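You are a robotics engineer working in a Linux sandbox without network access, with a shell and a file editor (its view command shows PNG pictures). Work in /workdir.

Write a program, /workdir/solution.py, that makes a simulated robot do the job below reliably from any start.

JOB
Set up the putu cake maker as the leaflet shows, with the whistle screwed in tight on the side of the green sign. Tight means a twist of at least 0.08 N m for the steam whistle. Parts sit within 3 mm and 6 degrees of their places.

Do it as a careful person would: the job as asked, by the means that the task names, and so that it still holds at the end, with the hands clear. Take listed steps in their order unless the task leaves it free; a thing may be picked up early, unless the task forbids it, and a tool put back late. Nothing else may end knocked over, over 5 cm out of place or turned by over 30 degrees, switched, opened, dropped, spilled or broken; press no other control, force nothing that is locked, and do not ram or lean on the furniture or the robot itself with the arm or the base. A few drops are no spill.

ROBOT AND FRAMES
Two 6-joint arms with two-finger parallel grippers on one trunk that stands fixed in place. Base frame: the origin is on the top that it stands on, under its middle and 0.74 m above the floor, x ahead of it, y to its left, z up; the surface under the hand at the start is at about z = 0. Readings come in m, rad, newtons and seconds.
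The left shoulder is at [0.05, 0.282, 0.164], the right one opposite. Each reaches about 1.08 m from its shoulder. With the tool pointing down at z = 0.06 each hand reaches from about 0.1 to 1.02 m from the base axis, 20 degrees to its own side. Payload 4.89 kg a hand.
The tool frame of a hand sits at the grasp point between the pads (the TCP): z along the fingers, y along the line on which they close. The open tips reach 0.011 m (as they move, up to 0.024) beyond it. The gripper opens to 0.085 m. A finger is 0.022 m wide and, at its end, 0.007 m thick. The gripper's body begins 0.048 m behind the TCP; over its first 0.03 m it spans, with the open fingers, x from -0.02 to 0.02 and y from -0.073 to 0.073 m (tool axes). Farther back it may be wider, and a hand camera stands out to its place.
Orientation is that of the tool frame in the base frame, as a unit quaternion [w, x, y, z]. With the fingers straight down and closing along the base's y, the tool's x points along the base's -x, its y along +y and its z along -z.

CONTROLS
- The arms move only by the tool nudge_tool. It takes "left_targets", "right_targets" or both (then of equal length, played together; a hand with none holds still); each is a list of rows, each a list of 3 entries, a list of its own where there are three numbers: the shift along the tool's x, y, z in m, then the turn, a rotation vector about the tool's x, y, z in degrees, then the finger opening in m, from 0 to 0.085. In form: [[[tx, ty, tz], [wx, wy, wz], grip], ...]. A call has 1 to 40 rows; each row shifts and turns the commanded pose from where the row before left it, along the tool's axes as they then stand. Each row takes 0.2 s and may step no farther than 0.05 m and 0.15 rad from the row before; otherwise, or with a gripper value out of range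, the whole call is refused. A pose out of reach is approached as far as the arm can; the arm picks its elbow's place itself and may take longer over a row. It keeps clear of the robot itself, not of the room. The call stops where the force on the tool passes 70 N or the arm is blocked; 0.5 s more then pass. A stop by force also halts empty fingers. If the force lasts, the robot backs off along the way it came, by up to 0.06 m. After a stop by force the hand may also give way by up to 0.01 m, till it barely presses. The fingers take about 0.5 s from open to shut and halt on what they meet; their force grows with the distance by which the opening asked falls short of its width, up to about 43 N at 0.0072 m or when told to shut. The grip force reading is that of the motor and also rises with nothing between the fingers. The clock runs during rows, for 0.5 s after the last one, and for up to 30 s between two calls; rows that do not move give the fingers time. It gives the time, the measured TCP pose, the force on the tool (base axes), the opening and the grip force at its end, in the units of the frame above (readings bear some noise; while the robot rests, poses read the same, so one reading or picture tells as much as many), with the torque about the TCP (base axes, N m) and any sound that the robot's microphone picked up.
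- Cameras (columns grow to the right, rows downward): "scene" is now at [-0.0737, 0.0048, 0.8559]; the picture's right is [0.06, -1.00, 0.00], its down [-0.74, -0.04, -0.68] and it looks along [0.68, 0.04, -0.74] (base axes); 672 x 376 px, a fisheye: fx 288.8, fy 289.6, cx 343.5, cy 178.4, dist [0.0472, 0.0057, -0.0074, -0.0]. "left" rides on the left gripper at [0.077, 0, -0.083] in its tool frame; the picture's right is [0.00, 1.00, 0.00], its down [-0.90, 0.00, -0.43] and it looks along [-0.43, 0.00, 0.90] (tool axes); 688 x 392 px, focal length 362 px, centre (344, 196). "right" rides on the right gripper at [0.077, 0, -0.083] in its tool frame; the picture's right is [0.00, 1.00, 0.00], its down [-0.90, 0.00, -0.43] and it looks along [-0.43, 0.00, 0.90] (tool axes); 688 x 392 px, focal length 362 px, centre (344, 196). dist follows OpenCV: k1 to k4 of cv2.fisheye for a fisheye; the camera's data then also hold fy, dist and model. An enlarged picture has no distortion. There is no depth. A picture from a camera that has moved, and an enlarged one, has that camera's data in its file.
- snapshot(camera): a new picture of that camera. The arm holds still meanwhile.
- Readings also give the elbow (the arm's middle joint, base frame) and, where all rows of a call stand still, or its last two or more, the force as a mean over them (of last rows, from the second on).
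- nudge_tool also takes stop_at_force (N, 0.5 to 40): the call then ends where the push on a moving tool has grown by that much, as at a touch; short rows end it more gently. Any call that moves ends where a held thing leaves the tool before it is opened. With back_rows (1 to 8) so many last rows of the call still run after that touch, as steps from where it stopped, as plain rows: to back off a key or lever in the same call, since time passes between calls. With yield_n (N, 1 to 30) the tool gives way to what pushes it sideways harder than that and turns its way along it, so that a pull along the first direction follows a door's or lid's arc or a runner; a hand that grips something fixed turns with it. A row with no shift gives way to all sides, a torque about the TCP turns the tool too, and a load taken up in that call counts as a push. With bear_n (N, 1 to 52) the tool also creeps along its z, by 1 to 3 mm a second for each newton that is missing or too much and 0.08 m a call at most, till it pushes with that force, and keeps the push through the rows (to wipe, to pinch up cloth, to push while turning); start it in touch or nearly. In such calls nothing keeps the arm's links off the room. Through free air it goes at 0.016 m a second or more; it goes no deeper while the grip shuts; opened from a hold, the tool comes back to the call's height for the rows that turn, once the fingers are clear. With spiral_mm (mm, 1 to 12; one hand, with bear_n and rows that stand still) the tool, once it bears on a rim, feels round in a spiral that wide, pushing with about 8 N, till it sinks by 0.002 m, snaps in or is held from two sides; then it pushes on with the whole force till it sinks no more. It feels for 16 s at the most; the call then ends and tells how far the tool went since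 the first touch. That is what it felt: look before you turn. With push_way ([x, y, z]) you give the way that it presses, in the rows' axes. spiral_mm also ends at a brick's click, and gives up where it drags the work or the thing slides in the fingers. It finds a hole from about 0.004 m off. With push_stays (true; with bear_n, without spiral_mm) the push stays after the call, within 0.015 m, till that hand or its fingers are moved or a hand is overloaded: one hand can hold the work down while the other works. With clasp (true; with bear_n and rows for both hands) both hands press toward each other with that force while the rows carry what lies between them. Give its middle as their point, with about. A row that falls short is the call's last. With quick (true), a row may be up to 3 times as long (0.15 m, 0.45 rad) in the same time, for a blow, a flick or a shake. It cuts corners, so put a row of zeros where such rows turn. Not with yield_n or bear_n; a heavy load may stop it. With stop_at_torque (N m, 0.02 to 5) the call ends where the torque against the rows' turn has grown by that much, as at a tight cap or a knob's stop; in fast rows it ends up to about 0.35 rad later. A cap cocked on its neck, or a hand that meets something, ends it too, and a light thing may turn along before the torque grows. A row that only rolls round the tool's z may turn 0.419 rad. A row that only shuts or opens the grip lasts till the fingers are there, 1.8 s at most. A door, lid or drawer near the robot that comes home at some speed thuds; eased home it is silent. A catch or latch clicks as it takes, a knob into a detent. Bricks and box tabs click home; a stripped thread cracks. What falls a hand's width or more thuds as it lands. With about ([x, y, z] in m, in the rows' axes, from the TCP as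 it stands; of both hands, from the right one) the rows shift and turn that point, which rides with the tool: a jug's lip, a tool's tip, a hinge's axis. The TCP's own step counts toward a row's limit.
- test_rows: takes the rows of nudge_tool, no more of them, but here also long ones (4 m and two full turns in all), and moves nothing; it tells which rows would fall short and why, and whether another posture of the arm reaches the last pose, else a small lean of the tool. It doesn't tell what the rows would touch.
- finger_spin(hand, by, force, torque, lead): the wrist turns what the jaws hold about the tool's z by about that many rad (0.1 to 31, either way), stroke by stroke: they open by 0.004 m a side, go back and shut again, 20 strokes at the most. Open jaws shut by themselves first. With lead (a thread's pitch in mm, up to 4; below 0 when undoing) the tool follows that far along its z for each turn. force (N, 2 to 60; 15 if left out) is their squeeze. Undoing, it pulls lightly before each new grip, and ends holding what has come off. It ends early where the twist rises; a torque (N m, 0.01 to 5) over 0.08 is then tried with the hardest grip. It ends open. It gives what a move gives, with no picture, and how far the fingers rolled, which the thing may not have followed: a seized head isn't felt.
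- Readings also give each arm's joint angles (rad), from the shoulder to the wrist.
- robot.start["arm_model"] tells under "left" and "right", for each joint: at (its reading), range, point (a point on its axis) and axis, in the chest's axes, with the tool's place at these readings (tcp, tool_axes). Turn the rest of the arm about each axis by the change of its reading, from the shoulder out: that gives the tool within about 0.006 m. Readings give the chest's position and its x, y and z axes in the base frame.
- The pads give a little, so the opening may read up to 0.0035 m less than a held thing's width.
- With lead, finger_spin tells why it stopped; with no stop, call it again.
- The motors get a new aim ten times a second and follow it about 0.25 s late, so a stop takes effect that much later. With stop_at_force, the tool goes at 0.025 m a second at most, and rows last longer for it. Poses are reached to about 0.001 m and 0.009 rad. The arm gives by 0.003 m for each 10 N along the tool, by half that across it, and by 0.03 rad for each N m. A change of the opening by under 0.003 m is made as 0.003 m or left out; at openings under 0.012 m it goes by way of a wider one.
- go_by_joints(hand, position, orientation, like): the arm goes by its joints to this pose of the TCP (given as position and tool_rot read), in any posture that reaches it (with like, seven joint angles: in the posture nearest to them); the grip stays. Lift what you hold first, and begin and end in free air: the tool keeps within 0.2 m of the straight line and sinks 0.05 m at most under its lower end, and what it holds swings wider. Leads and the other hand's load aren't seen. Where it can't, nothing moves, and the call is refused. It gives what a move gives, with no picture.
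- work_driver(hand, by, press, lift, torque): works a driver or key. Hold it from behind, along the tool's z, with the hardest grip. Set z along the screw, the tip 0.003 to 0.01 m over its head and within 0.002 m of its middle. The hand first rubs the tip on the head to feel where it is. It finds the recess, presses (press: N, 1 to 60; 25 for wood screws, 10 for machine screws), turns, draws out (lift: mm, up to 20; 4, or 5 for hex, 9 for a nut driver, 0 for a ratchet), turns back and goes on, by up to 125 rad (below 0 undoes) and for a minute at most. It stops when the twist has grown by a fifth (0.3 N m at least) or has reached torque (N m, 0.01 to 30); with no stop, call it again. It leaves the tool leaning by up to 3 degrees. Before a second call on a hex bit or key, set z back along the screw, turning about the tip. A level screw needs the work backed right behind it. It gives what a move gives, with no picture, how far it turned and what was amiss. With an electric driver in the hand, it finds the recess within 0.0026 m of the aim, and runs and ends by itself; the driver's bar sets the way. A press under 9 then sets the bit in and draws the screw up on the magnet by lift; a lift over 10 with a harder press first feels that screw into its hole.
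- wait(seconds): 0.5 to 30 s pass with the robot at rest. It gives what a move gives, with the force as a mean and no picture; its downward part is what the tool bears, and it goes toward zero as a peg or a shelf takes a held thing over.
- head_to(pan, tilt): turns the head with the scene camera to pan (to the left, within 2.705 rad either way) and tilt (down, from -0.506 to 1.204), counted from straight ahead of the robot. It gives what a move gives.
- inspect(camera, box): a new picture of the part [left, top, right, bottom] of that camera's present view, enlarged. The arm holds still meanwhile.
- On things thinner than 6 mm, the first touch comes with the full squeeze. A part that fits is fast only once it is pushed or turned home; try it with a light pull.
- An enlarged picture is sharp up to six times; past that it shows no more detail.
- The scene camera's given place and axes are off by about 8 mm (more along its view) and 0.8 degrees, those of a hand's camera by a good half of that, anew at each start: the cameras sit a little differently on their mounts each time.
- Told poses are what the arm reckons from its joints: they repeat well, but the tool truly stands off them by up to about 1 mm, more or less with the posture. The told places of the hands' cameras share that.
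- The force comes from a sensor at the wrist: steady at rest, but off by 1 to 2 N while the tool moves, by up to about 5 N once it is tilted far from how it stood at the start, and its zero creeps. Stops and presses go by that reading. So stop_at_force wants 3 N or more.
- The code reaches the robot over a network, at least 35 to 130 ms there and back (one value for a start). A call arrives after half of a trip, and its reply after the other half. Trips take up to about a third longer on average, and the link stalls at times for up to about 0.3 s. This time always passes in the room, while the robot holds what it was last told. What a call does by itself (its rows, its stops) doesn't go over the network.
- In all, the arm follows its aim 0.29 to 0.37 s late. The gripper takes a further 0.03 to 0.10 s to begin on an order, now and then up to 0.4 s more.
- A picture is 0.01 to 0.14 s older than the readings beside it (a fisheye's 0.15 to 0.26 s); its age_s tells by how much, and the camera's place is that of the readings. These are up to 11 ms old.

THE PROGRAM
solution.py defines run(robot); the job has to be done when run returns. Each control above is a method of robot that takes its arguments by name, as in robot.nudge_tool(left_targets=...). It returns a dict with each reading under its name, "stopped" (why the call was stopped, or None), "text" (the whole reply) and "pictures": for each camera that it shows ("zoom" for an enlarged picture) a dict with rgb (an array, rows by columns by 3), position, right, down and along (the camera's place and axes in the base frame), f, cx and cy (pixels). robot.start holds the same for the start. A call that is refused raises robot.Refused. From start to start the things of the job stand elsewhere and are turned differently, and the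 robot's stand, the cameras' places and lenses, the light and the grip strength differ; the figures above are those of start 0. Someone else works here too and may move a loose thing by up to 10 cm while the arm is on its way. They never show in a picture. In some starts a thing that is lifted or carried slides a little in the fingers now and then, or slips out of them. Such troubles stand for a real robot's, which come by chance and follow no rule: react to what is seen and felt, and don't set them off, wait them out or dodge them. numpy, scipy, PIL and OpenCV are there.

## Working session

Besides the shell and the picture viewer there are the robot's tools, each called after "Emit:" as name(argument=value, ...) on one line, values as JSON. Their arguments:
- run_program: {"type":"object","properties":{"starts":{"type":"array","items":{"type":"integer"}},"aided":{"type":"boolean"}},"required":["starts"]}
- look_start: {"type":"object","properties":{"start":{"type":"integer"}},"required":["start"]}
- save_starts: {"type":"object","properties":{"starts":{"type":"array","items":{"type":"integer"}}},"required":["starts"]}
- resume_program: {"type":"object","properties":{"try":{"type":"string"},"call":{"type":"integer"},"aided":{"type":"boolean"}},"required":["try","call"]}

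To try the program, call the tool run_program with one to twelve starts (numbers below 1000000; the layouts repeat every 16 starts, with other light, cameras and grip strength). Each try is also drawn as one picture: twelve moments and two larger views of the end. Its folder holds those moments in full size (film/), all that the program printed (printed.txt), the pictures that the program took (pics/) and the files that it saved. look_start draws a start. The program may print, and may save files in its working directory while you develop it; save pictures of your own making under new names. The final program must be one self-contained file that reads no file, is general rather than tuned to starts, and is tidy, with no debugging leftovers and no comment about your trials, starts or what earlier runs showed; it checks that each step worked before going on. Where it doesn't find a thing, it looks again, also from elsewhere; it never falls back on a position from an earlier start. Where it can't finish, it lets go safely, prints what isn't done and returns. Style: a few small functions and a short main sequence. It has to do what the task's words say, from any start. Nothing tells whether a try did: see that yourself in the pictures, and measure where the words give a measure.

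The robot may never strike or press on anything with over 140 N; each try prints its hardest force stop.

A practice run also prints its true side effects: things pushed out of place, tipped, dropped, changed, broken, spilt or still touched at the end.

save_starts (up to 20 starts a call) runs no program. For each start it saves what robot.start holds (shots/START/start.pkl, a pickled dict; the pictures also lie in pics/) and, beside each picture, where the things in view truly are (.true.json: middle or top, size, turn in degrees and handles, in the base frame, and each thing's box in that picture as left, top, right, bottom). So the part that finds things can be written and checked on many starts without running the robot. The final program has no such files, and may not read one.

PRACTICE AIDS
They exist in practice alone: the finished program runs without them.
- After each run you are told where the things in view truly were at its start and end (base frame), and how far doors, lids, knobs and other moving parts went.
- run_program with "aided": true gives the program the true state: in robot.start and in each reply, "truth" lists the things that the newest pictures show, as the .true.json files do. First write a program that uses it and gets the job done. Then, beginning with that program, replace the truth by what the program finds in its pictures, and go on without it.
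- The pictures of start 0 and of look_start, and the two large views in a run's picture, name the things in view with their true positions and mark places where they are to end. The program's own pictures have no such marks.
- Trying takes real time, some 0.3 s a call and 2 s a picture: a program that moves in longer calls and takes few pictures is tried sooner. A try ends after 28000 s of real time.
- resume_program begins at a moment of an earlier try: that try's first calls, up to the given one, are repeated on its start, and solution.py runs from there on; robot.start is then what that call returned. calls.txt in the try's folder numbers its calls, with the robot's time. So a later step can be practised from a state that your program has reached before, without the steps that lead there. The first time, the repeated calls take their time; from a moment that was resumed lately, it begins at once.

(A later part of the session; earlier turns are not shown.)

```bash
cd /workdir && ls && wc -l src/* && cat build.sh
```

```text
ba.pkl
ba0.pkl
ba1.pkl
body.py
body_survey.py
build.sh
cams.pkl
cams2.pkl
dat.py
dev.py
draw.py
e.py
e1.py
e2.py
e3.py
e4.py
e5.py
ed.py
explib.py
fdat.py
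hd.py
held.pkl
k0.txt
k1.txt
kin.py
large.pkl
meas.pkl
mk.pkl
mk2.pkl
mont.py
old
pics
prof
runs
shots
sits.pkl
sl.py
sl2.py
solution.py
src
start0
t1.py
t10.py
t11.py
t12.py
t13.py
t14.py
t15.py
t16.py
t17.py
t18.py
t19.py
t2.py
t20.py
t21.py
t22.py
t23.py
t24.py
t25.py
t26.py
t27.pkl
t27.py
t28.py
t29.py
t3.py
t30.py
t31.py
t32.py
t33.py
t34.py
t35.py
t36.py
t37.py
t38.py
t39.py
t4.py
t40.py
t41.py
t42.py
t43.py
t44.py
t5.py
t6.py
t7.py
t8.py
t9.py
tm.pkl
v
wh.pkl
  112 src/a_geometry.py
  289 src/b_shapes.py
  247 src/c_view.py
  152 src/d_arm.py
  137 src/e_bench.py
  163 src/f_survey.py
  156 src/g_plan.py
  127 src/h_steps.py
  136 src/i_job.py
   24 src/y_run.py
  100 src/z_debug.py
 1643 total
#!/bin/bash
# build.sh [final]
if [ "$1" = final ]; then cat /workdir/src/[a-y]*.py > /workdir/solution.py; else cat /workdir/src/*.py > /workdir/solution.py; fi
python3 -m pyflakes /workdir/solution.py 2>/dev/null; python3 -c "import ast;ast.parse(open('/workdir/solution.py').read())"; wc -l /workdir/solution.py
```

```bash
cd /workdir && cat src/a_geometry* src/b_shapes* src/c_view*
```

```text
"""Sets up the putu cake maker: lid, whistle, four nozzles, four strainers, four moulds.

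Things are found by fitting the outlines of their known shapes to the hand cameras' pictures.
Lengths are in m, except in the drawings of the shapes, which are in mm. Poses are 4 x 4 matrices.
"""
from contextlib import suppress
from copy import copy
from dataclasses import dataclass
from functools import cached_property, lru_cache, partial
from heapq import heapify, heappop, heappush
from itertools import chain, islice, product

import cv2
import numpy as np
from scipy.spatial import ConvexHull
from scipy.spatial.transform import Rotation

MM, DEG = 0.001, np.pi / 180
X, Y, Z = np.eye(3)
norm, inverse = np.linalg.norm, np.linalg.inv


class Trouble(Exception):
    """A step didn't work."""


class Defeat(Exception):
    """The job can't be finished."""


# ---------------------------------------------------------------- geometry

def unit(v):
    return np.asarray(v, float) / max(norm(v), 1e-12)


def pose(at=(0, 0, 0), turn=(0, 0, 0)):
    """The pose with this place and this rotation vector."""
    T = np.eye(4)
    T[:3, :3], T[:3, 3] = cv2.Rodrigues(np.array(turn, float))[0], at
    return T


def spins(count):
    """Equal turns about z, all the way round."""
    return np.array([pose(turn=2 * np.pi * k / count * Z) for k in range(count)])


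def carried(T, points):
    return np.asarray(points) @ T[:3, :3].T + T[:3, 3]


def shifted(T, by):
    return pose(by) @ T


def turned(T, turn, about):
    """T after a turn (a rotation vector in the base frame) about a point."""
    return pose(about, turn) @ pose(-np.asarray(about)) @ T


def turn_of(T):
    return Rotation.from_matrix(T[..., :3, :3]).as_rotvec()


def apart(A, B):
    """The distance and the angle between poses."""
    return norm(A[..., :3, 3] - B[..., :3, 3], axis=-1), norm(turn_of(inverse(A) @ B), axis=-1)


def angle(a, b):
    return np.arccos(np.clip(unit(a) @ unit(b), -1, 1))


def lean(a, b):
    """The shortest turn that takes direction a to direction b."""
    axis = np.cross(a, b)
    return (unit(axis) if norm(axis) > 1e-9 else X) * angle(a, b)


def level(bearing):
    return np.array([np.cos(bearing), np.sin(bearing), 0])


def heading(v):
    return np.arctan2(v[..., 1], v[..., 0])


def grid(*axes):
    return np.stack(np.meshgrid(*axes, indexing="ij"), -1).reshape(-1, len(axes)).astype(float)


def nearest_on_rays(eye, points, places):
    """For each ray from a point to the eye and each place: how far along it and how far off the place lies."""
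    rays = (eye - points) / norm(eye - points, axis=1, keepdims=True)
    offsets = places - points[:, None]
    along = np.clip((offsets * rays[:, None]).sum(-1), 0, norm(eye - points, axis=1, keepdims=True))
    return along, norm(offsets - along[..., None] * rays[:, None], axis=-1)


def by_cost(costs, surcharge):
    """Yields the index and the whole cost of each option, cheapest first.

    Surcharges are worked out only as far as needed."""
    queue = [(cost, k, False) for k, cost in enumerate(costs) if cost < np.inf]
    heapify(queue)
    while queue:
        cost, k, final = heappop(queue)
        if final:
            yield k, cost
        elif (more := surcharge(k)) < np.inf:
            heappush(queue, (cost + more, k, True))


# ---------------------------------------------------------------- shapes

def line(a, b, spacing):
    """An edge, drawn in mm: points on a straight line, and the stretch of the line that each stands for."""
    a, b = np.asarray(a, float), np.asarray(b, float)
    count = max(1, round(norm(b - a) / spacing))
    return (a + np.outer((np.arange(count) + 0.5) / count, b - a)) * MM, np.tile(b - a, (count, 1)) * MM / count


def ring(radius, z, x=0, y=0):
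    """An edge, drawn in mm: points on a level circle, and the stretch of the circle that each stands for."""
    out = np.array([level(a) for a in np.linspace(0, 2 * np.pi, int(10 + 1.8 * radius), endpoint=False)])
    return (radius * out + [x, y, z]) * MM, np.cross(Z, out) * 2 * np.pi * radius * MM / len(out)


def rings(*pairs):
    return [ring(radius, z) for radius, z in pairs]


def loop(corners, spacing):
    return [line(a, b, spacing) for a, b in zip(corners, np.roll(corners, 1, 0))]


def rectangle(xs, ys, z, spacing):
    return loop(grid(xs, ys, [z])[[0, 1, 3, 2]], spacing)


class Block:
    """A convex solid, given by its corners (mm)."""

    def __init__(self, corners, spacing=12):
        corners = np.array(corners, float)
        self.planes = np.unique(ConvexHull(corners * MM).equations.round(7), axis=0)
        points = MM * grid(*[np.linspace(a, b, int((b - a) / spacing) + 2)
                             for a, b in zip(corners.min(0), corners.max(0))])
        self.skin = np.r_[corners * MM, points[np.abs(self.distance(points)) < 0.15 * spacing * MM]]

    def heights(self, points):
        return points @ self.planes[:, :3].T + self.planes[:, 3]

    def distance(self, points):
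        return self.heights(points).max(-1)

    def hides(self, eye, points):
        near, far = self.heights(eye) + 0.3 * MM, self.heights(points) + 0.3 * MM
        crossing = near / np.where(near == far, 1e-9, near - far)
        enters = np.where(near > 0, np.where(far < 0, crossing, 1), 0).max(1)
        return enters < np.where((near <= 0) & (far > 0), crossing, 1).min(1)

    def flanks(self, eye):
        return []


class Box(Block):
    """A block with square corners, given by its ranges in x, y and z (mm)."""

    def __init__(self, xs, ys, zs, spacing=12):
        super().__init__(grid(xs, ys, zs), spacing)

    def distance(self, points):
        heights = self.heights(points)
        return norm(np.maximum(heights, 0), axis=-1) + np.minimum(heights.max(-1), 0)


class Turned:
    """A round solid, given by the (radius, height) corners of its section (mm)."""
    CELL, PAD = 0.25, 8

    def __init__(self, *section):
        section = np.array(section, float)
        self.walls = list(zip(section, np.roll(section, -1, 0)))
        self.skin = np.concatenate([ring(r, z)[0][::2] for r, z in section])
        self.middle = (section[:, 1].min() + section[:, 1].max()) / 2 * MM * Z
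        self.radius = norm(self.skin - self.middle, axis=1).max()
        self.origin = np.array([0, section[:, 1].min() - self.PAD])
        cells = np.round((section - self.origin) / self.CELL).astype(np.int32)
        solid = np.zeros(cells.max(0)[::-1] + int(self.PAD / self.CELL), np.uint8)
        cv2.fillPoly(solid, [cells], 1)
        outside, inside = (cv2.distanceTransform(m, cv2.DIST_L2, 0) for m in (1 - solid, solid))
        self.table = outside - np.maximum(inside - 1, 0)

    def distance(self, points):
        flat = np.stack([np.hypot(points[..., 0], points[..., 1]), points[..., 2]], -1)
        cell = (flat / MM - self.origin) / self.CELL
        near = np.clip(np.round(cell), 0, np.array(self.table.shape[::-1]) - 1).astype(int)
        beyond = np.maximum(norm(cell - near, axis=-1) - 1, 0)
        return (self.table[near[..., 1], near[..., 0]] + beyond) * self.CELL * MM

    def hides(self, eye, points):
        along, off = nearest_on_rays(eye, points, self.middle[None])
        hidden = off[:, 0] < self.radius
        starts, along = points[hidden], along[hidden]
        first = np.maximum(along - self.radius, 0.8 * MM)
        steps = first + (along + self.radius - first) * np.linspace(0, 1, 24) ** 1.5
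        rays = (eye - starts) / norm(eye - starts, axis=1, keepdims=True)
        hidden[hidden] = self.distance(starts[:, None] + steps[..., None] * rays[:, None]).min(1) < -0.1 * MM
        return hidden

    def flanks(self, eye):
        """The straight lines along which the walls turn away from the eye."""
        lines = []
        for (r0, z0), (r1, z1) in self.walls:
            if z1 - z0 > 4 and r0 > 0:
                cosine = (r0 + (r1 - r0) * (eye[2] / MM - z0) / (z1 - z0)) / max(norm(eye[:2]) / MM, 1e-6)
                for side in (-1, 1) if abs(cosine) < 1 else ():
                    out = level(heading(eye) + side * np.arccos(cosine))
                    lines.append(line(r0 * out + z0 * Z, r1 * out + z1 * Z, 2))
        return lines


class Rods:
    """Rods with round ends, each given by two points and a radius (m), as chains of balls."""

    def __init__(self, *rods):
        chains = [np.linspace([*a, r], [*b, r], int(1.5 * norm(np.subtract(a, b)) / r) + 2) for a, b, r in rods]
        self.centres, self.radii = np.concatenate(chains)[:, :3], np.concatenate(chains)[:, 3]

    @property
    def skin(self):
        return np.concatenate([self.centres + np.outer(self.radii, way) for way in (X, Y, Z, -X, -Y, -Z)])

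    def distance(self, points):
        return (norm(points[..., None, :] - self.centres, axis=-1) - self.radii).min(-1)

    def hides(self, eye, points):
        return (nearest_on_rays(eye, points, self.centres)[1] < self.radii).any(1)


class Moved:
    """A solid, shifted (m)."""

    def __init__(self, solid, by):
        self.solid, self.by, self.skin = solid, by, solid.skin + by

    def distance(self, points):
        return self.solid.distance(points - self.by)

    def hides(self, eye, points):
        return self.solid.hides(eye - self.by, points - self.by)

    def flanks(self, eye):
        return [(points + self.by, along) for points, along in self.solid.flanks(eye - self.by)]


# Tints are ranges of the logarithm of red over blue.
BLUE, GREY, BAMBOO, BRASS, MIXED = (-4, -0.25), (-0.25, 0.28), (0.2, 0.95), (0.55, 4), (-4, 4)
FOUND = 0.35


class Shape:
    """Solids, the edges on them that show in a picture, and their tint."""

    def __init__(self, name, solids, edges=(), tint=GREY):
        self.name, self.solids, self.edges, self.tint = name, solids, list(edges), tint
        self.skin = np.concatenate([solid.skin for solid in solids])
        self.middle = (self.skin.min(0) + self.skin.max(0)) / 2
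        self.radius = norm(self.skin - self.middle, axis=1).max()
        self.core = self.middle + 0.85 * (np.random.default_rng(0).choice(self.skin, 40) - self.middle)


@dataclass(eq=False)
class Thing:
    """A shape at a pose. The score tells how well it fitted the pictures."""
    shape: Shape
    pose: np.ndarray
    score: float = 0.0

    @property
    def middle(self):
        return carried(self.pose, self.shape.middle)

    @property
    def axis(self):
        return self.pose[:3, 2]

    @property
    def skin(self):
        return carried(self.pose, self.shape.skin)

    @property
    def credible(self):
        """Whether it fitted well enough. A lying whistle has only faint edges across it, so it needs less."""
        return self.score > (0.22 if self.shape is WHISTLE and self.axis[2] < 0.3 else FOUND)

    def local(self, points):
        return (points - self.pose[:3, 3]) @ self.pose[:3, :3]

    def distance(self, points):
        local = self.local(points)
        return np.min([solid.distance(local) for solid in self.shape.solids], 0)

    def hides(self, eye, points):
        hidden = nearest_on_rays(eye, points, self.middle[None])[1][:, 0] < self.shape.radius + MM
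        if hidden.any():
            eye, points = self.local(eye), self.local(points[hidden])
            hidden[hidden] = np.any([solid.hides(eye, points) for solid in self.shape.solids], 0)
        return hidden

    def outline(self, eye):
        """Points on the edges that face the eye, and their stretches."""
        edges = self.shape.edges + [f for solid in self.shape.solids for f in solid.flanks(self.local(eye))]
        points, along = (np.concatenate(column) for column in zip(*edges))
        points, along = carried(self.pose, points), along @ self.pose[:3, :3].T
        seen = ~self.hides(eye, points)
        return points[seen], along[seen]


def lathed(name, tint, section, edges):
    return Shape(name, [Turned(*section)], rings(*edges), tint)


# The lid's origin is the middle of its top face and the boiler's the middle of its rim.
# The whistle's hole and the green sign are on their side of -y. The other origins lie at the foot.
HOLES, WHISTLE_HOLE, KNOB = (-106, -44, 44, 106), -40, 4
LID = Shape("lid", [Box((-137, 137), (-57, 57), (-3, 0)), Box((-131, 131), (-51, 51), (-13, -3)),
                    Moved(Turned((0, 0), (11, 0), (11, 19), (8, 22), (0, 22)), KNOB * MM * Y)],
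            rectangle((-137, 137), (-57, 57), 0, 7) + [ring(8, 0, x) for x in HOLES]
            + [ring(5, 0, 0, WHISTLE_HOLE), ring(11, 0, 0, KNOB), ring(11, 19, 0, KNOB)])
BOILER = Shape("boiler", [solid for s in (-1, 1) for solid in (
    Box((-135, 135), (52 * s, 55 * s), (-75, 0)), Box((132 * s, 135 * s), (-55, 55), (-75, 0)),
    Box((135 * s, 153 * s), (-25, 25), (-26, -14)))] + [Box((-135, 135), (-55, 55), (-75, -72), 30)],
    rectangle((-135, 135), (-55, 55), 0, 10) + rectangle((-132, 132), (-52, 52), 0, 10)
    + rectangle((-135, 135), (-55, 55), -72, 14) + [line((x, y, -70), (x, y, -4), 10)
                                                    for x, y in grid((-135, 135), (-55, 55))])
NOZZLE = lathed("nozzle", GREY,
                [(0, 0), (5.5, 0), (7.5, 2), (7.5, 14), (14, 14), (14, 17), (22.5, 28.5), (22.5, 39),
                 (21.5, 39), (19.5, 37), (19.5, 28), (0, 28)],
                [(5.5, 0), (7.5, 2), (14, 14), (22.5, 28.5), (22.5, 39), (19.5, 37), (19.5, 28), (5, 28)])
STRAINER = lathed("strainer", BRASS, [(0, 0), (18.5, 0), (18.5, 2), (13.5, 2), (13.5, 20), (11.5, 22), (0, 22)],
                  [(12, 0), (18.5, 0), (18.5, 2), (13.5, 2), (13.5, 20), (11.5, 22)])
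MOULD = lathed("mould", BAMBOO, [(14, 0), (18.4, 0), (19, 0.6), (19, 59.4), (18.4, 60), (14, 60)],
               [(14, 0), (19, 0.6), (19, 59.4), (14, 60)])
WHISTLE = lathed("whistle", BRASS,
                 [(0, 0), (4.5, 0), (4.5, 9), (8, 9), (8, 39), (8.5, 39), (9.5, 40), (9.5, 54), (8.5, 55),
                  (8, 55), (8, 57), (6, 59), (0, 59)],
                 [(4.5, 0), (8, 9), (9.5, 40), (9.5, 54), (8, 57), (6, 59), (4, 59)])
PLATE = Box((-430, 430), (-170, 170), (0, 12), 40)
BOARD = Shape("board", [PLATE, Box((-221, -189), (-131, 131), (0, 28)), Box((294, 326), (-56, -24), (0, 28))],
              rectangle((-430, 430), (-170, 170), 12, 30) + rectangle((-221, -189), (-131, 131), 28, 12)
              + rectangle((294, 326), (-56, -24), 28, 8) + [ring(8.5, 28, -205, y) for y in (-114, -38, 38, 114)], BLUE)
LEAFLET = Shape("leaflet", [Block([(x, y, z) for x in (-210, 210) for y, z in ((-97, 0), (68, 266), (97, 0))], 40)],
                loop(np.array([(-210, -97, 0), (210, -97, 0), (210, 68, 266), (-210, 68, 266)]), 14))
TABLE = Thing(Shape("table", [Box((-100, 740), (-760, 620), (-100, 0), 400)]), pose())
MAST = Thing(Shape("mast", [Rods((0 * Z, 0.9 * Z, 0.04)), Box((-50, 85), (-35, 35), (0, 110), 30)]), pose())
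PARTS = WHISTLE, NOZZLE, STRAINER, MOULD
# Tilts in degrees: of parts that lie flat, at which parts are looked for, and at which they may be put down.
LYING = {WHISTLE: 87, NOZZLE: 61, STRAINER: 105, MOULD: 90}
< truncated lines 362-377 >
... return np.sqrt((57.5 * MM) ** 2 - (opening / 2 - 5.5 * MM) ** 2) - 33 * MM


def on_fingers(opening, *drawings):
    """Each drawing on both fingers. It is drawn with y outward from the pad's face and z from its tip."""
    return [np.add(points, [0, opening / 2 / MM, tip(opening) / MM]) * [1, s, 1] for points in drawings for s in (-1, 1)]


def pads(opening):
    corners = [(s * x, y, z) for s in (-1, 1) for y in (0, 6.7) for x, z in ((8, 0), (11, -3), (11, -37.4))]
    edges = [[(10.9, y, -36), (10.9, y, -6)] for y in (0, 1.55, 6.65)] + [
        [(-10.9, 0, -36), (-10.9, 0, -6)], [(10, 2, -2), (10, 6, -2)], [(10.9, 0.5, -37.4), (10.9, 6, -37.4)],
        [(-7, 0, -0.1), (7, 0, -0.1)], [(-9, 0, -37.4), (9, 0, -37.4)], [(-2, 1.55, -37.4), (9, 1.55, -37.4)]]
    return Shape("pads", [Block(c, 5) for c in on_fingers(opening, corners)],
                 [line(a, b, 1) for a, b in on_fingers(opening, *edges)])


@lru_cache(maxsize=None)
def hand(opening):
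    """The gripper and its camera, in the tool frame."""
    back = [(x, y, z) for x in (-8, 8) for y, z in ((6, -7), (11, -7), (15, -13), (18, -40), (6, -40))]
    links = [(x, y, z) for x in (-20, 20) for y, z in ((1, -39), (17, -37), (32, -47), (32, -60), (1, -60))]
    return Shape("hand", pads(opening).solids + [Block(c, 8) for c in on_fingers(opening, back, links)]
                 + [Box((-20, 20), (-70, 70), (-100, -48)), Box((-38, 38), (-38, 38), (-150, -78), 20),
                    Box((38, 104), (-28, 28), (-130, -72), 15)])


# ---------------------------------------------------------------- pictures

def sample(image, pixels):
    """The image's values between its pixels; zero outside of it."""
    at = np.ascontiguousarray(pixels, np.float32).reshape(len(pixels), -1, 2)
    return cv2.remap(image, at, None, cv2.INTER_LINEAR).reshape(pixels.shape[:-1] + image.shape[2:])


def edginess(slopes, across):
    """How steeply the colours change in this direction, and how much that is like an edge (0 to 1)."""
    (xx, xy, yy), (nx, ny) = np.moveaxis(slopes, -1, 0), np.moveaxis(across, -1, 0)
    steep, faint = np.maximum(xx * nx * nx + 2 * xy * nx * ny + yy * ny * ny, 0), 3.0
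    return np.sqrt(steep), np.maximum(4 * steep - 3 * (xx + yy), 0) / (xx + yy + faint ** 2)


class View:
    """A picture, the pose of the camera that took it, and the things that may stand in its way."""
    BEARINGS = np.arange(12) * np.pi / 12

    def __init__(self, rgb, camera, f, centre, covers=(), known=()):
        self.rgb, self.camera, self.f, self.centre = rgb, camera, f, np.array(centre)
        self.eye, self.size, self.covers, self.known = camera[:3, 3], np.array(rgb.shape[1::-1]), list(covers), known
        smooth = cv2.GaussianBlur(rgb.astype(np.float32), (0, 0), 0.7)
        dx, dy = (cv2.Sobel(smooth, -1, *order, scale=1 / 8) for order in ((1, 0), (0, 1)))
        self.warmth = np.log((smooth[..., 0] + 8) / (smooth[..., 2] + 8))
        self.glare = smooth[..., 0] > 248
        self.slopes = np.dstack([(dx * dx).mean(2), (dx * dy).mean(2), (dy * dy).mean(2)])
        for thing in known:
            points, along = thing.outline(self.eye)
            ends = np.stack([self.pixels(points + s * along) for s in (-0.5, 0.5)], 1)[self.shows(points)]
            cv2.polylines(self.slopes, np.int32(ends.round()), False, 0, int(2 + 3 * MM * self.scale(thing.middle)))

    def among(self, things):
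        view = copy(self)
        view.covers = self.covers + list(things)
        return view

    def besides(self, things):
        """The view without the edges that these things account for."""
        return View(self.rgb, self.camera, self.f, self.centre, self.covers + things, things)

    def reduced(self, factor):
        factor = min(factor, 1)
        rgb = cv2.resize(self.rgb, None, fx=factor, fy=factor, interpolation=cv2.INTER_AREA)
        return View(rgb, self.camera, self.f * factor, (self.centre + 0.5) * factor - 0.5, self.covers, self.known)

    def pixels(self, points):
        local = (points - self.eye) @ self.camera[:3, :3]
        return self.centre + self.f * local[..., :2] / np.maximum(local[..., 2:], 1e-3)

    def on_level(self, pixels, height):
        """The points at this height that these pixels show."""
        rays = np.insert((pixels - self.centre) / self.f, 2, 1, -1) @ self.camera[:3, :3].T
        return self.eye + rays * (height - self.eye[2]) / np.minimum(rays[..., 2:], -1e-3)

    def scale(self, point):
        """Pixels per m at this point."""
        return self.f / max((point - self.eye) @ self.camera[:3, 2], 0.05)

    def shows(self, points, but=None):
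        at = self.pixels(points)
        shown = ((at > 2) & (at < self.size - 3)).all(1)
        nearer = points + 3 * MM * (self.eye - points) / norm(self.eye - points, axis=1, keepdims=True)
        for cover in self.covers:
            if cover.shape is not but:
                shown[shown] = ~cover.hides(self.eye, nearer[shown])
        return shown

    def colours(self, points):
        return sample(self.rgb, self.pixels(points)).astype(float)

    def across(self, points, along):
        """The direction across each edge, in the picture."""
        step = self.pixels(points + 0.1 * along) - self.pixels(points)
        return step[:, ::-1] * [-1, 1] / np.maximum(norm(step, axis=1, keepdims=True), 1e-9)

    def outline(self, thing):
        """The points of the thing's outline that show, the directions across it, and how nearly that is enough."""
        points, along = thing.outline(self.eye)
        shown, lengths = self.shows(points), norm(along, axis=1)
        enough = min(lengths[shown].sum() / np.clip(0.4 * lengths.sum(), 0.01, 0.22), 1)
        return points[shown], self.across(points[shown], along[shown]), enough

    def nearest_edges(self, points, across, reach):
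        """For each point, how many pixels off the picture's edge lies, and how clear that edge is."""
        steps = np.linspace(-1, 1, 2 * int(min(1.5 * reach + 2, 24)) + 1) * (1.5 * reach + 2)
        at = self.pixels(points)[:, None] + steps[:, None] * across[:, None]
        steep, clear = edginess(sample(self.slopes, at), across[:, None])
        before, here, after = steep[:, :-2], steep[:, 1:-1], steep[:, 2:]
        clear = clear[:, 1:-1] * ((here > before) & (here >= after))
        off = steps[1:-1] + (steps[1] - steps[0]) * np.clip(
            (after - before) / np.maximum(4 * here - 2 * before - 2 * after, 1e-9), -0.5, 0.5)
        best = np.arange(len(points)), (clear * np.sqrt(here) * np.exp(-(off / reach) ** 2)).argmax(1)
        return off[best], clear[best]

    @cached_property
    def edge_maps(self):
        """For each of the bearings, where edges lie across it."""
        return np.float32([edginess(self.slopes, np.float32(level(a)[:2]))[1] for a in self.BEARINGS])

    @cached_property
    def wide_edge_maps(self):
        wide = np.array([cv2.GaussianBlur(cv2.dilate(m, np.ones((2, 2))), (3, 3), 0) for m in self.edge_maps])
        wide[:, [0, -1]] = wide[:, :, [0, -1]] = 0
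        return wide

    def tinted(self, tint):
        """Where the picture has this tint, or is too bright to tell."""
        return np.float32((self.warmth > tint[0]) & (self.warmth < tint[1]) | self.glare)

    def cells(self, points, shifts):
        """The row and the column in which each point lies after each shift."""
        x, y, z = (np.float32(shifts @ axis)[:, None] + np.float32((points - self.eye) @ axis)
                   for axis in self.camera[:3, :3].T)
        z = np.float32(self.f) / np.maximum(z, 0.01)
        u, v = (np.clip(a * z + np.float32(c + 1), 0, int(n) - 1).astype(np.int32)
                for a, c, n in zip((x, y), self.centre, self.size))
        return v, u

    def matches(self, thing, shifts):
        """Roughly how well the thing's outline and tint fit, for each of these shifts."""
        points, along = thing.outline(self.eye)
        points, along = (a[np.linspace(0, len(a) - 1, 80).astype(int)] for a in (points, along))
        maps = np.round(heading(self.across(points, along)) / self.BEARINGS[1]).astype(int) % len(self.BEARINGS)
        tinted = self.tinted(thing.shape.tint)[self.cells(carried(thing.pose, thing.shape.core[:16]), shifts)]
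        return self.wide_edge_maps[(maps, *self.cells(points, shifts))].mean(1) * np.minimum(tinted.mean(1) / 0.6, 1)

    def ground(self, pixels):
        """The points just above the board, or the lid, that these pixels show."""
        points = self.on_level(pixels, 13 * MM)
        for lid in [thing for thing in self.known if LID.solids[0] in thing.shape.solids]:
            above = self.on_level(pixels, lid.pose[2, 3] + MM)
            points = np.where(LID.solids[0].distance(lid.local(above))[:, None] < 10 * MM, above, points)
        return points

    def strange_places(self):
        """Places on the table where strong edges run all ways, as around a small part. The clearest comes first."""
        columns, lines = (np.arange(1, n, 3) for n in self.size)
        ground = self.ground(grid(columns, lines))
        plain = self.shows(ground, but=BOARD) & (TABLE.distance(ground * [1, 1, 0]) < MM)
        plain = cv2.resize(np.uint8(plain).reshape(len(columns), -1).T, self.size, interpolation=cv2.INTER_NEAREST)
        strong = np.minimum((self.slopes[..., 0] + self.slopes[..., 2]) / 12 ** 2, 1) * cv2.erode(plain, np.ones((7, 7)))
        blur = 12 * MM * self.scale(self.on_level(self.centre, 0))
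        near = np.array([cv2.GaussianBlur(m * strong, (0, 0), blur) for m in self.edge_maps])
        mixed = np.sqrt(near * np.roll(near, len(near) // 2, 0)).mean(0)
        peaks = np.argwhere((mixed == cv2.dilate(mixed, np.ones((int(4 * blur),) * 2))) & (mixed > 0.022))
        return self.ground(np.float64(peaks[np.argsort(-mixed[tuple(peaks.T)]), ::-1]))


def rated(views, thing):
    """The thing, scored by the share of its outline that lies on edges, in the direction where that is least.

    It scores less if little of it is in view, or if it has the wrong tint."""
    found, whole, tinted, most = np.zeros(1), 5, [np.zeros(1)], 0
    for view in views:
        points, across, enough = view.outline(thing)
        core = carried(thing.pose, thing.shape.core)
        if len(points) > 7:
            width = max(1.0, 0.3 * MM * view.scale(thing.middle))
            off, clear = view.nearest_edges(points, across, width)
            weights = np.cos(heading(across)[:, None] - View.BEARINGS) ** 2
            found, whole = found + clear * np.exp(-(off / width) ** 2 / 2) @ weights, whole + weights.sum(0)
            most = max(most, enough)
            tinted.append(sample(view.tinted(thing.shape.tint), view.pixels(core))[view.shows(core)])
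    score = np.min(found / whole) * most * min(1, np.concatenate(tinted).mean() / 0.45)
    return Thing(thing.shape, thing.pose, score)


def refine(views, thing, reach, shift, turn, rounds=8):
    """The thing, moved till its outline lies on the pictures' edges.

    Edges are taken from as far as reach at first. The pose is expected to be off by about shift and turn."""
    moved, stiffness = np.zeros(6), 1 / np.square(np.r_[shift * np.ones(3), turn * np.ones(3)])
    for k in range(rounds):
        A, b = np.diag(stiffness), -moved * stiffness
        for view in views:
            points, across, _ = view.outline(thing)
            if len(points) > 7:
                first = max(reach * view.scale(thing.middle), 1.2)
                width = first * (1.2 / first) ** min(1, k / (rounds - 3))
                off, clear = view.nearest_edges(points, across, width)
                slope = np.stack([((view.pixels(points + 1e-5 * e) - view.pixels(points)) * across).sum(1)
                                  for e in (X, Y, Z)], 1) / 1e-5
                J = np.c_[slope, np.cross(points - thing.middle, slope)]
                weight = clear / (1 + (1.5 * off / width) ** 2) ** 2 / width ** 2
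                A, b = A + J.T * weight @ J, b + J.T @ (weight * off)
        step = np.linalg.solve(A, b)
        thing, moved = Thing(thing.shape, shifted(turned(thing.pose, step[3:], thing.middle), step[:3])), moved + step
    return rated(views, thing)


def best(things):
    return max(things, key=lambda thing: thing.score)


def search(views, guesses, shifts, step, shift, turn, tries):
    """The best fit that comes of trying each guess at each of the shifts, which lie a step apart."""
    coarse = [view.reduced(2 / step / view.scale(guesses[0].middle)) for view in views]
    scores = np.array([sum(view.matches(guess, shifts) for view in coarse) for guess in guesses])
    fits, least = [], 0.6 * scores.max()
    while len(fits) < tries and (not fits or scores.max() > least):
        k, at = np.unravel_index(scores.argmax(), scores.shape)
        scores[k, norm(shifts - shifts[at], axis=1) < 2.5 * step] = 0
        guess = Thing(guesses[k].shape, shifted(guesses[k].pose, shifts[at]))
        fits.append(refine(views, guess, 1.2 * step, shift, turn, 10))
    return best(fits)


def track(views, guesses, shifts, step, shift, turn):
    """The best fit of a thing that is most likely still as first guessed."""
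    still, moved = refine(views, guesses[0], step, shift, turn), search(views, guesses, shifts, step, shift, turn, 3)
    return moved if moved.score > still.score + 0.02 else still


def around(reach, step):
    """Level shifts, as far as this."""
    steps = np.arange(-reach, reach + step / 2, step)
    shifts = grid(steps, steps, [0])
    return shifts[norm(shifts, axis=1) < reach + step / 2]


def polish(view, part):
    """The best fit that comes of jogging the part's pose and refining it again."""
    for _ in range(3):
        jogs = [turned(part.pose, s * 9 * DEG * part.pose[:3, k], part.middle) for k in (0, 1) for s in (-1, 1)]
        jogs += [shifted(part.pose, s * 0.02 * (view.eye - part.middle)) for s in (-1, 1)]
        better = best(refine([view], Thing(part.shape, jog), 2.5 * MM, 5 * MM, 0.2) for jog in jogs)
        if better.score < part.score + 0.02:
            break
        part = better
    return part


def identify(view, place, shapes=PARTS, reach=0.04):
    """The small part that best fits the picture near this place on the ground, however it stands or lies."""
    fits, ray = [], (view.eye - place) / (view.eye - place)[2]
    for shape in shapes:
        turns = [spin @ pose(turn=tilt * DEG * Y) for tilt in TILTS[shape]
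                 for spin in spins(1 if tilt % 180 == 0 else 16 if tilt < 80 else 40)]
        guesses = [Thing(shape, turn @ pose(-shape.middle)) for turn in turns]
        guesses = [Thing(shape, shifted(g.pose, place - g.skin[:, 2].min() * ray)) for g in guesses]
        upright, other = (search([view], some, around(reach, 2 * MM), 2 * MM, 5 * MM, 0.2, tries)
                          for some, tries in ((guesses[:1], 2), (guesses[1:], 3)))
        fits.append(other if other.score > upright.score + 0.05 else upright)
    return polish(view, best(fits))
```

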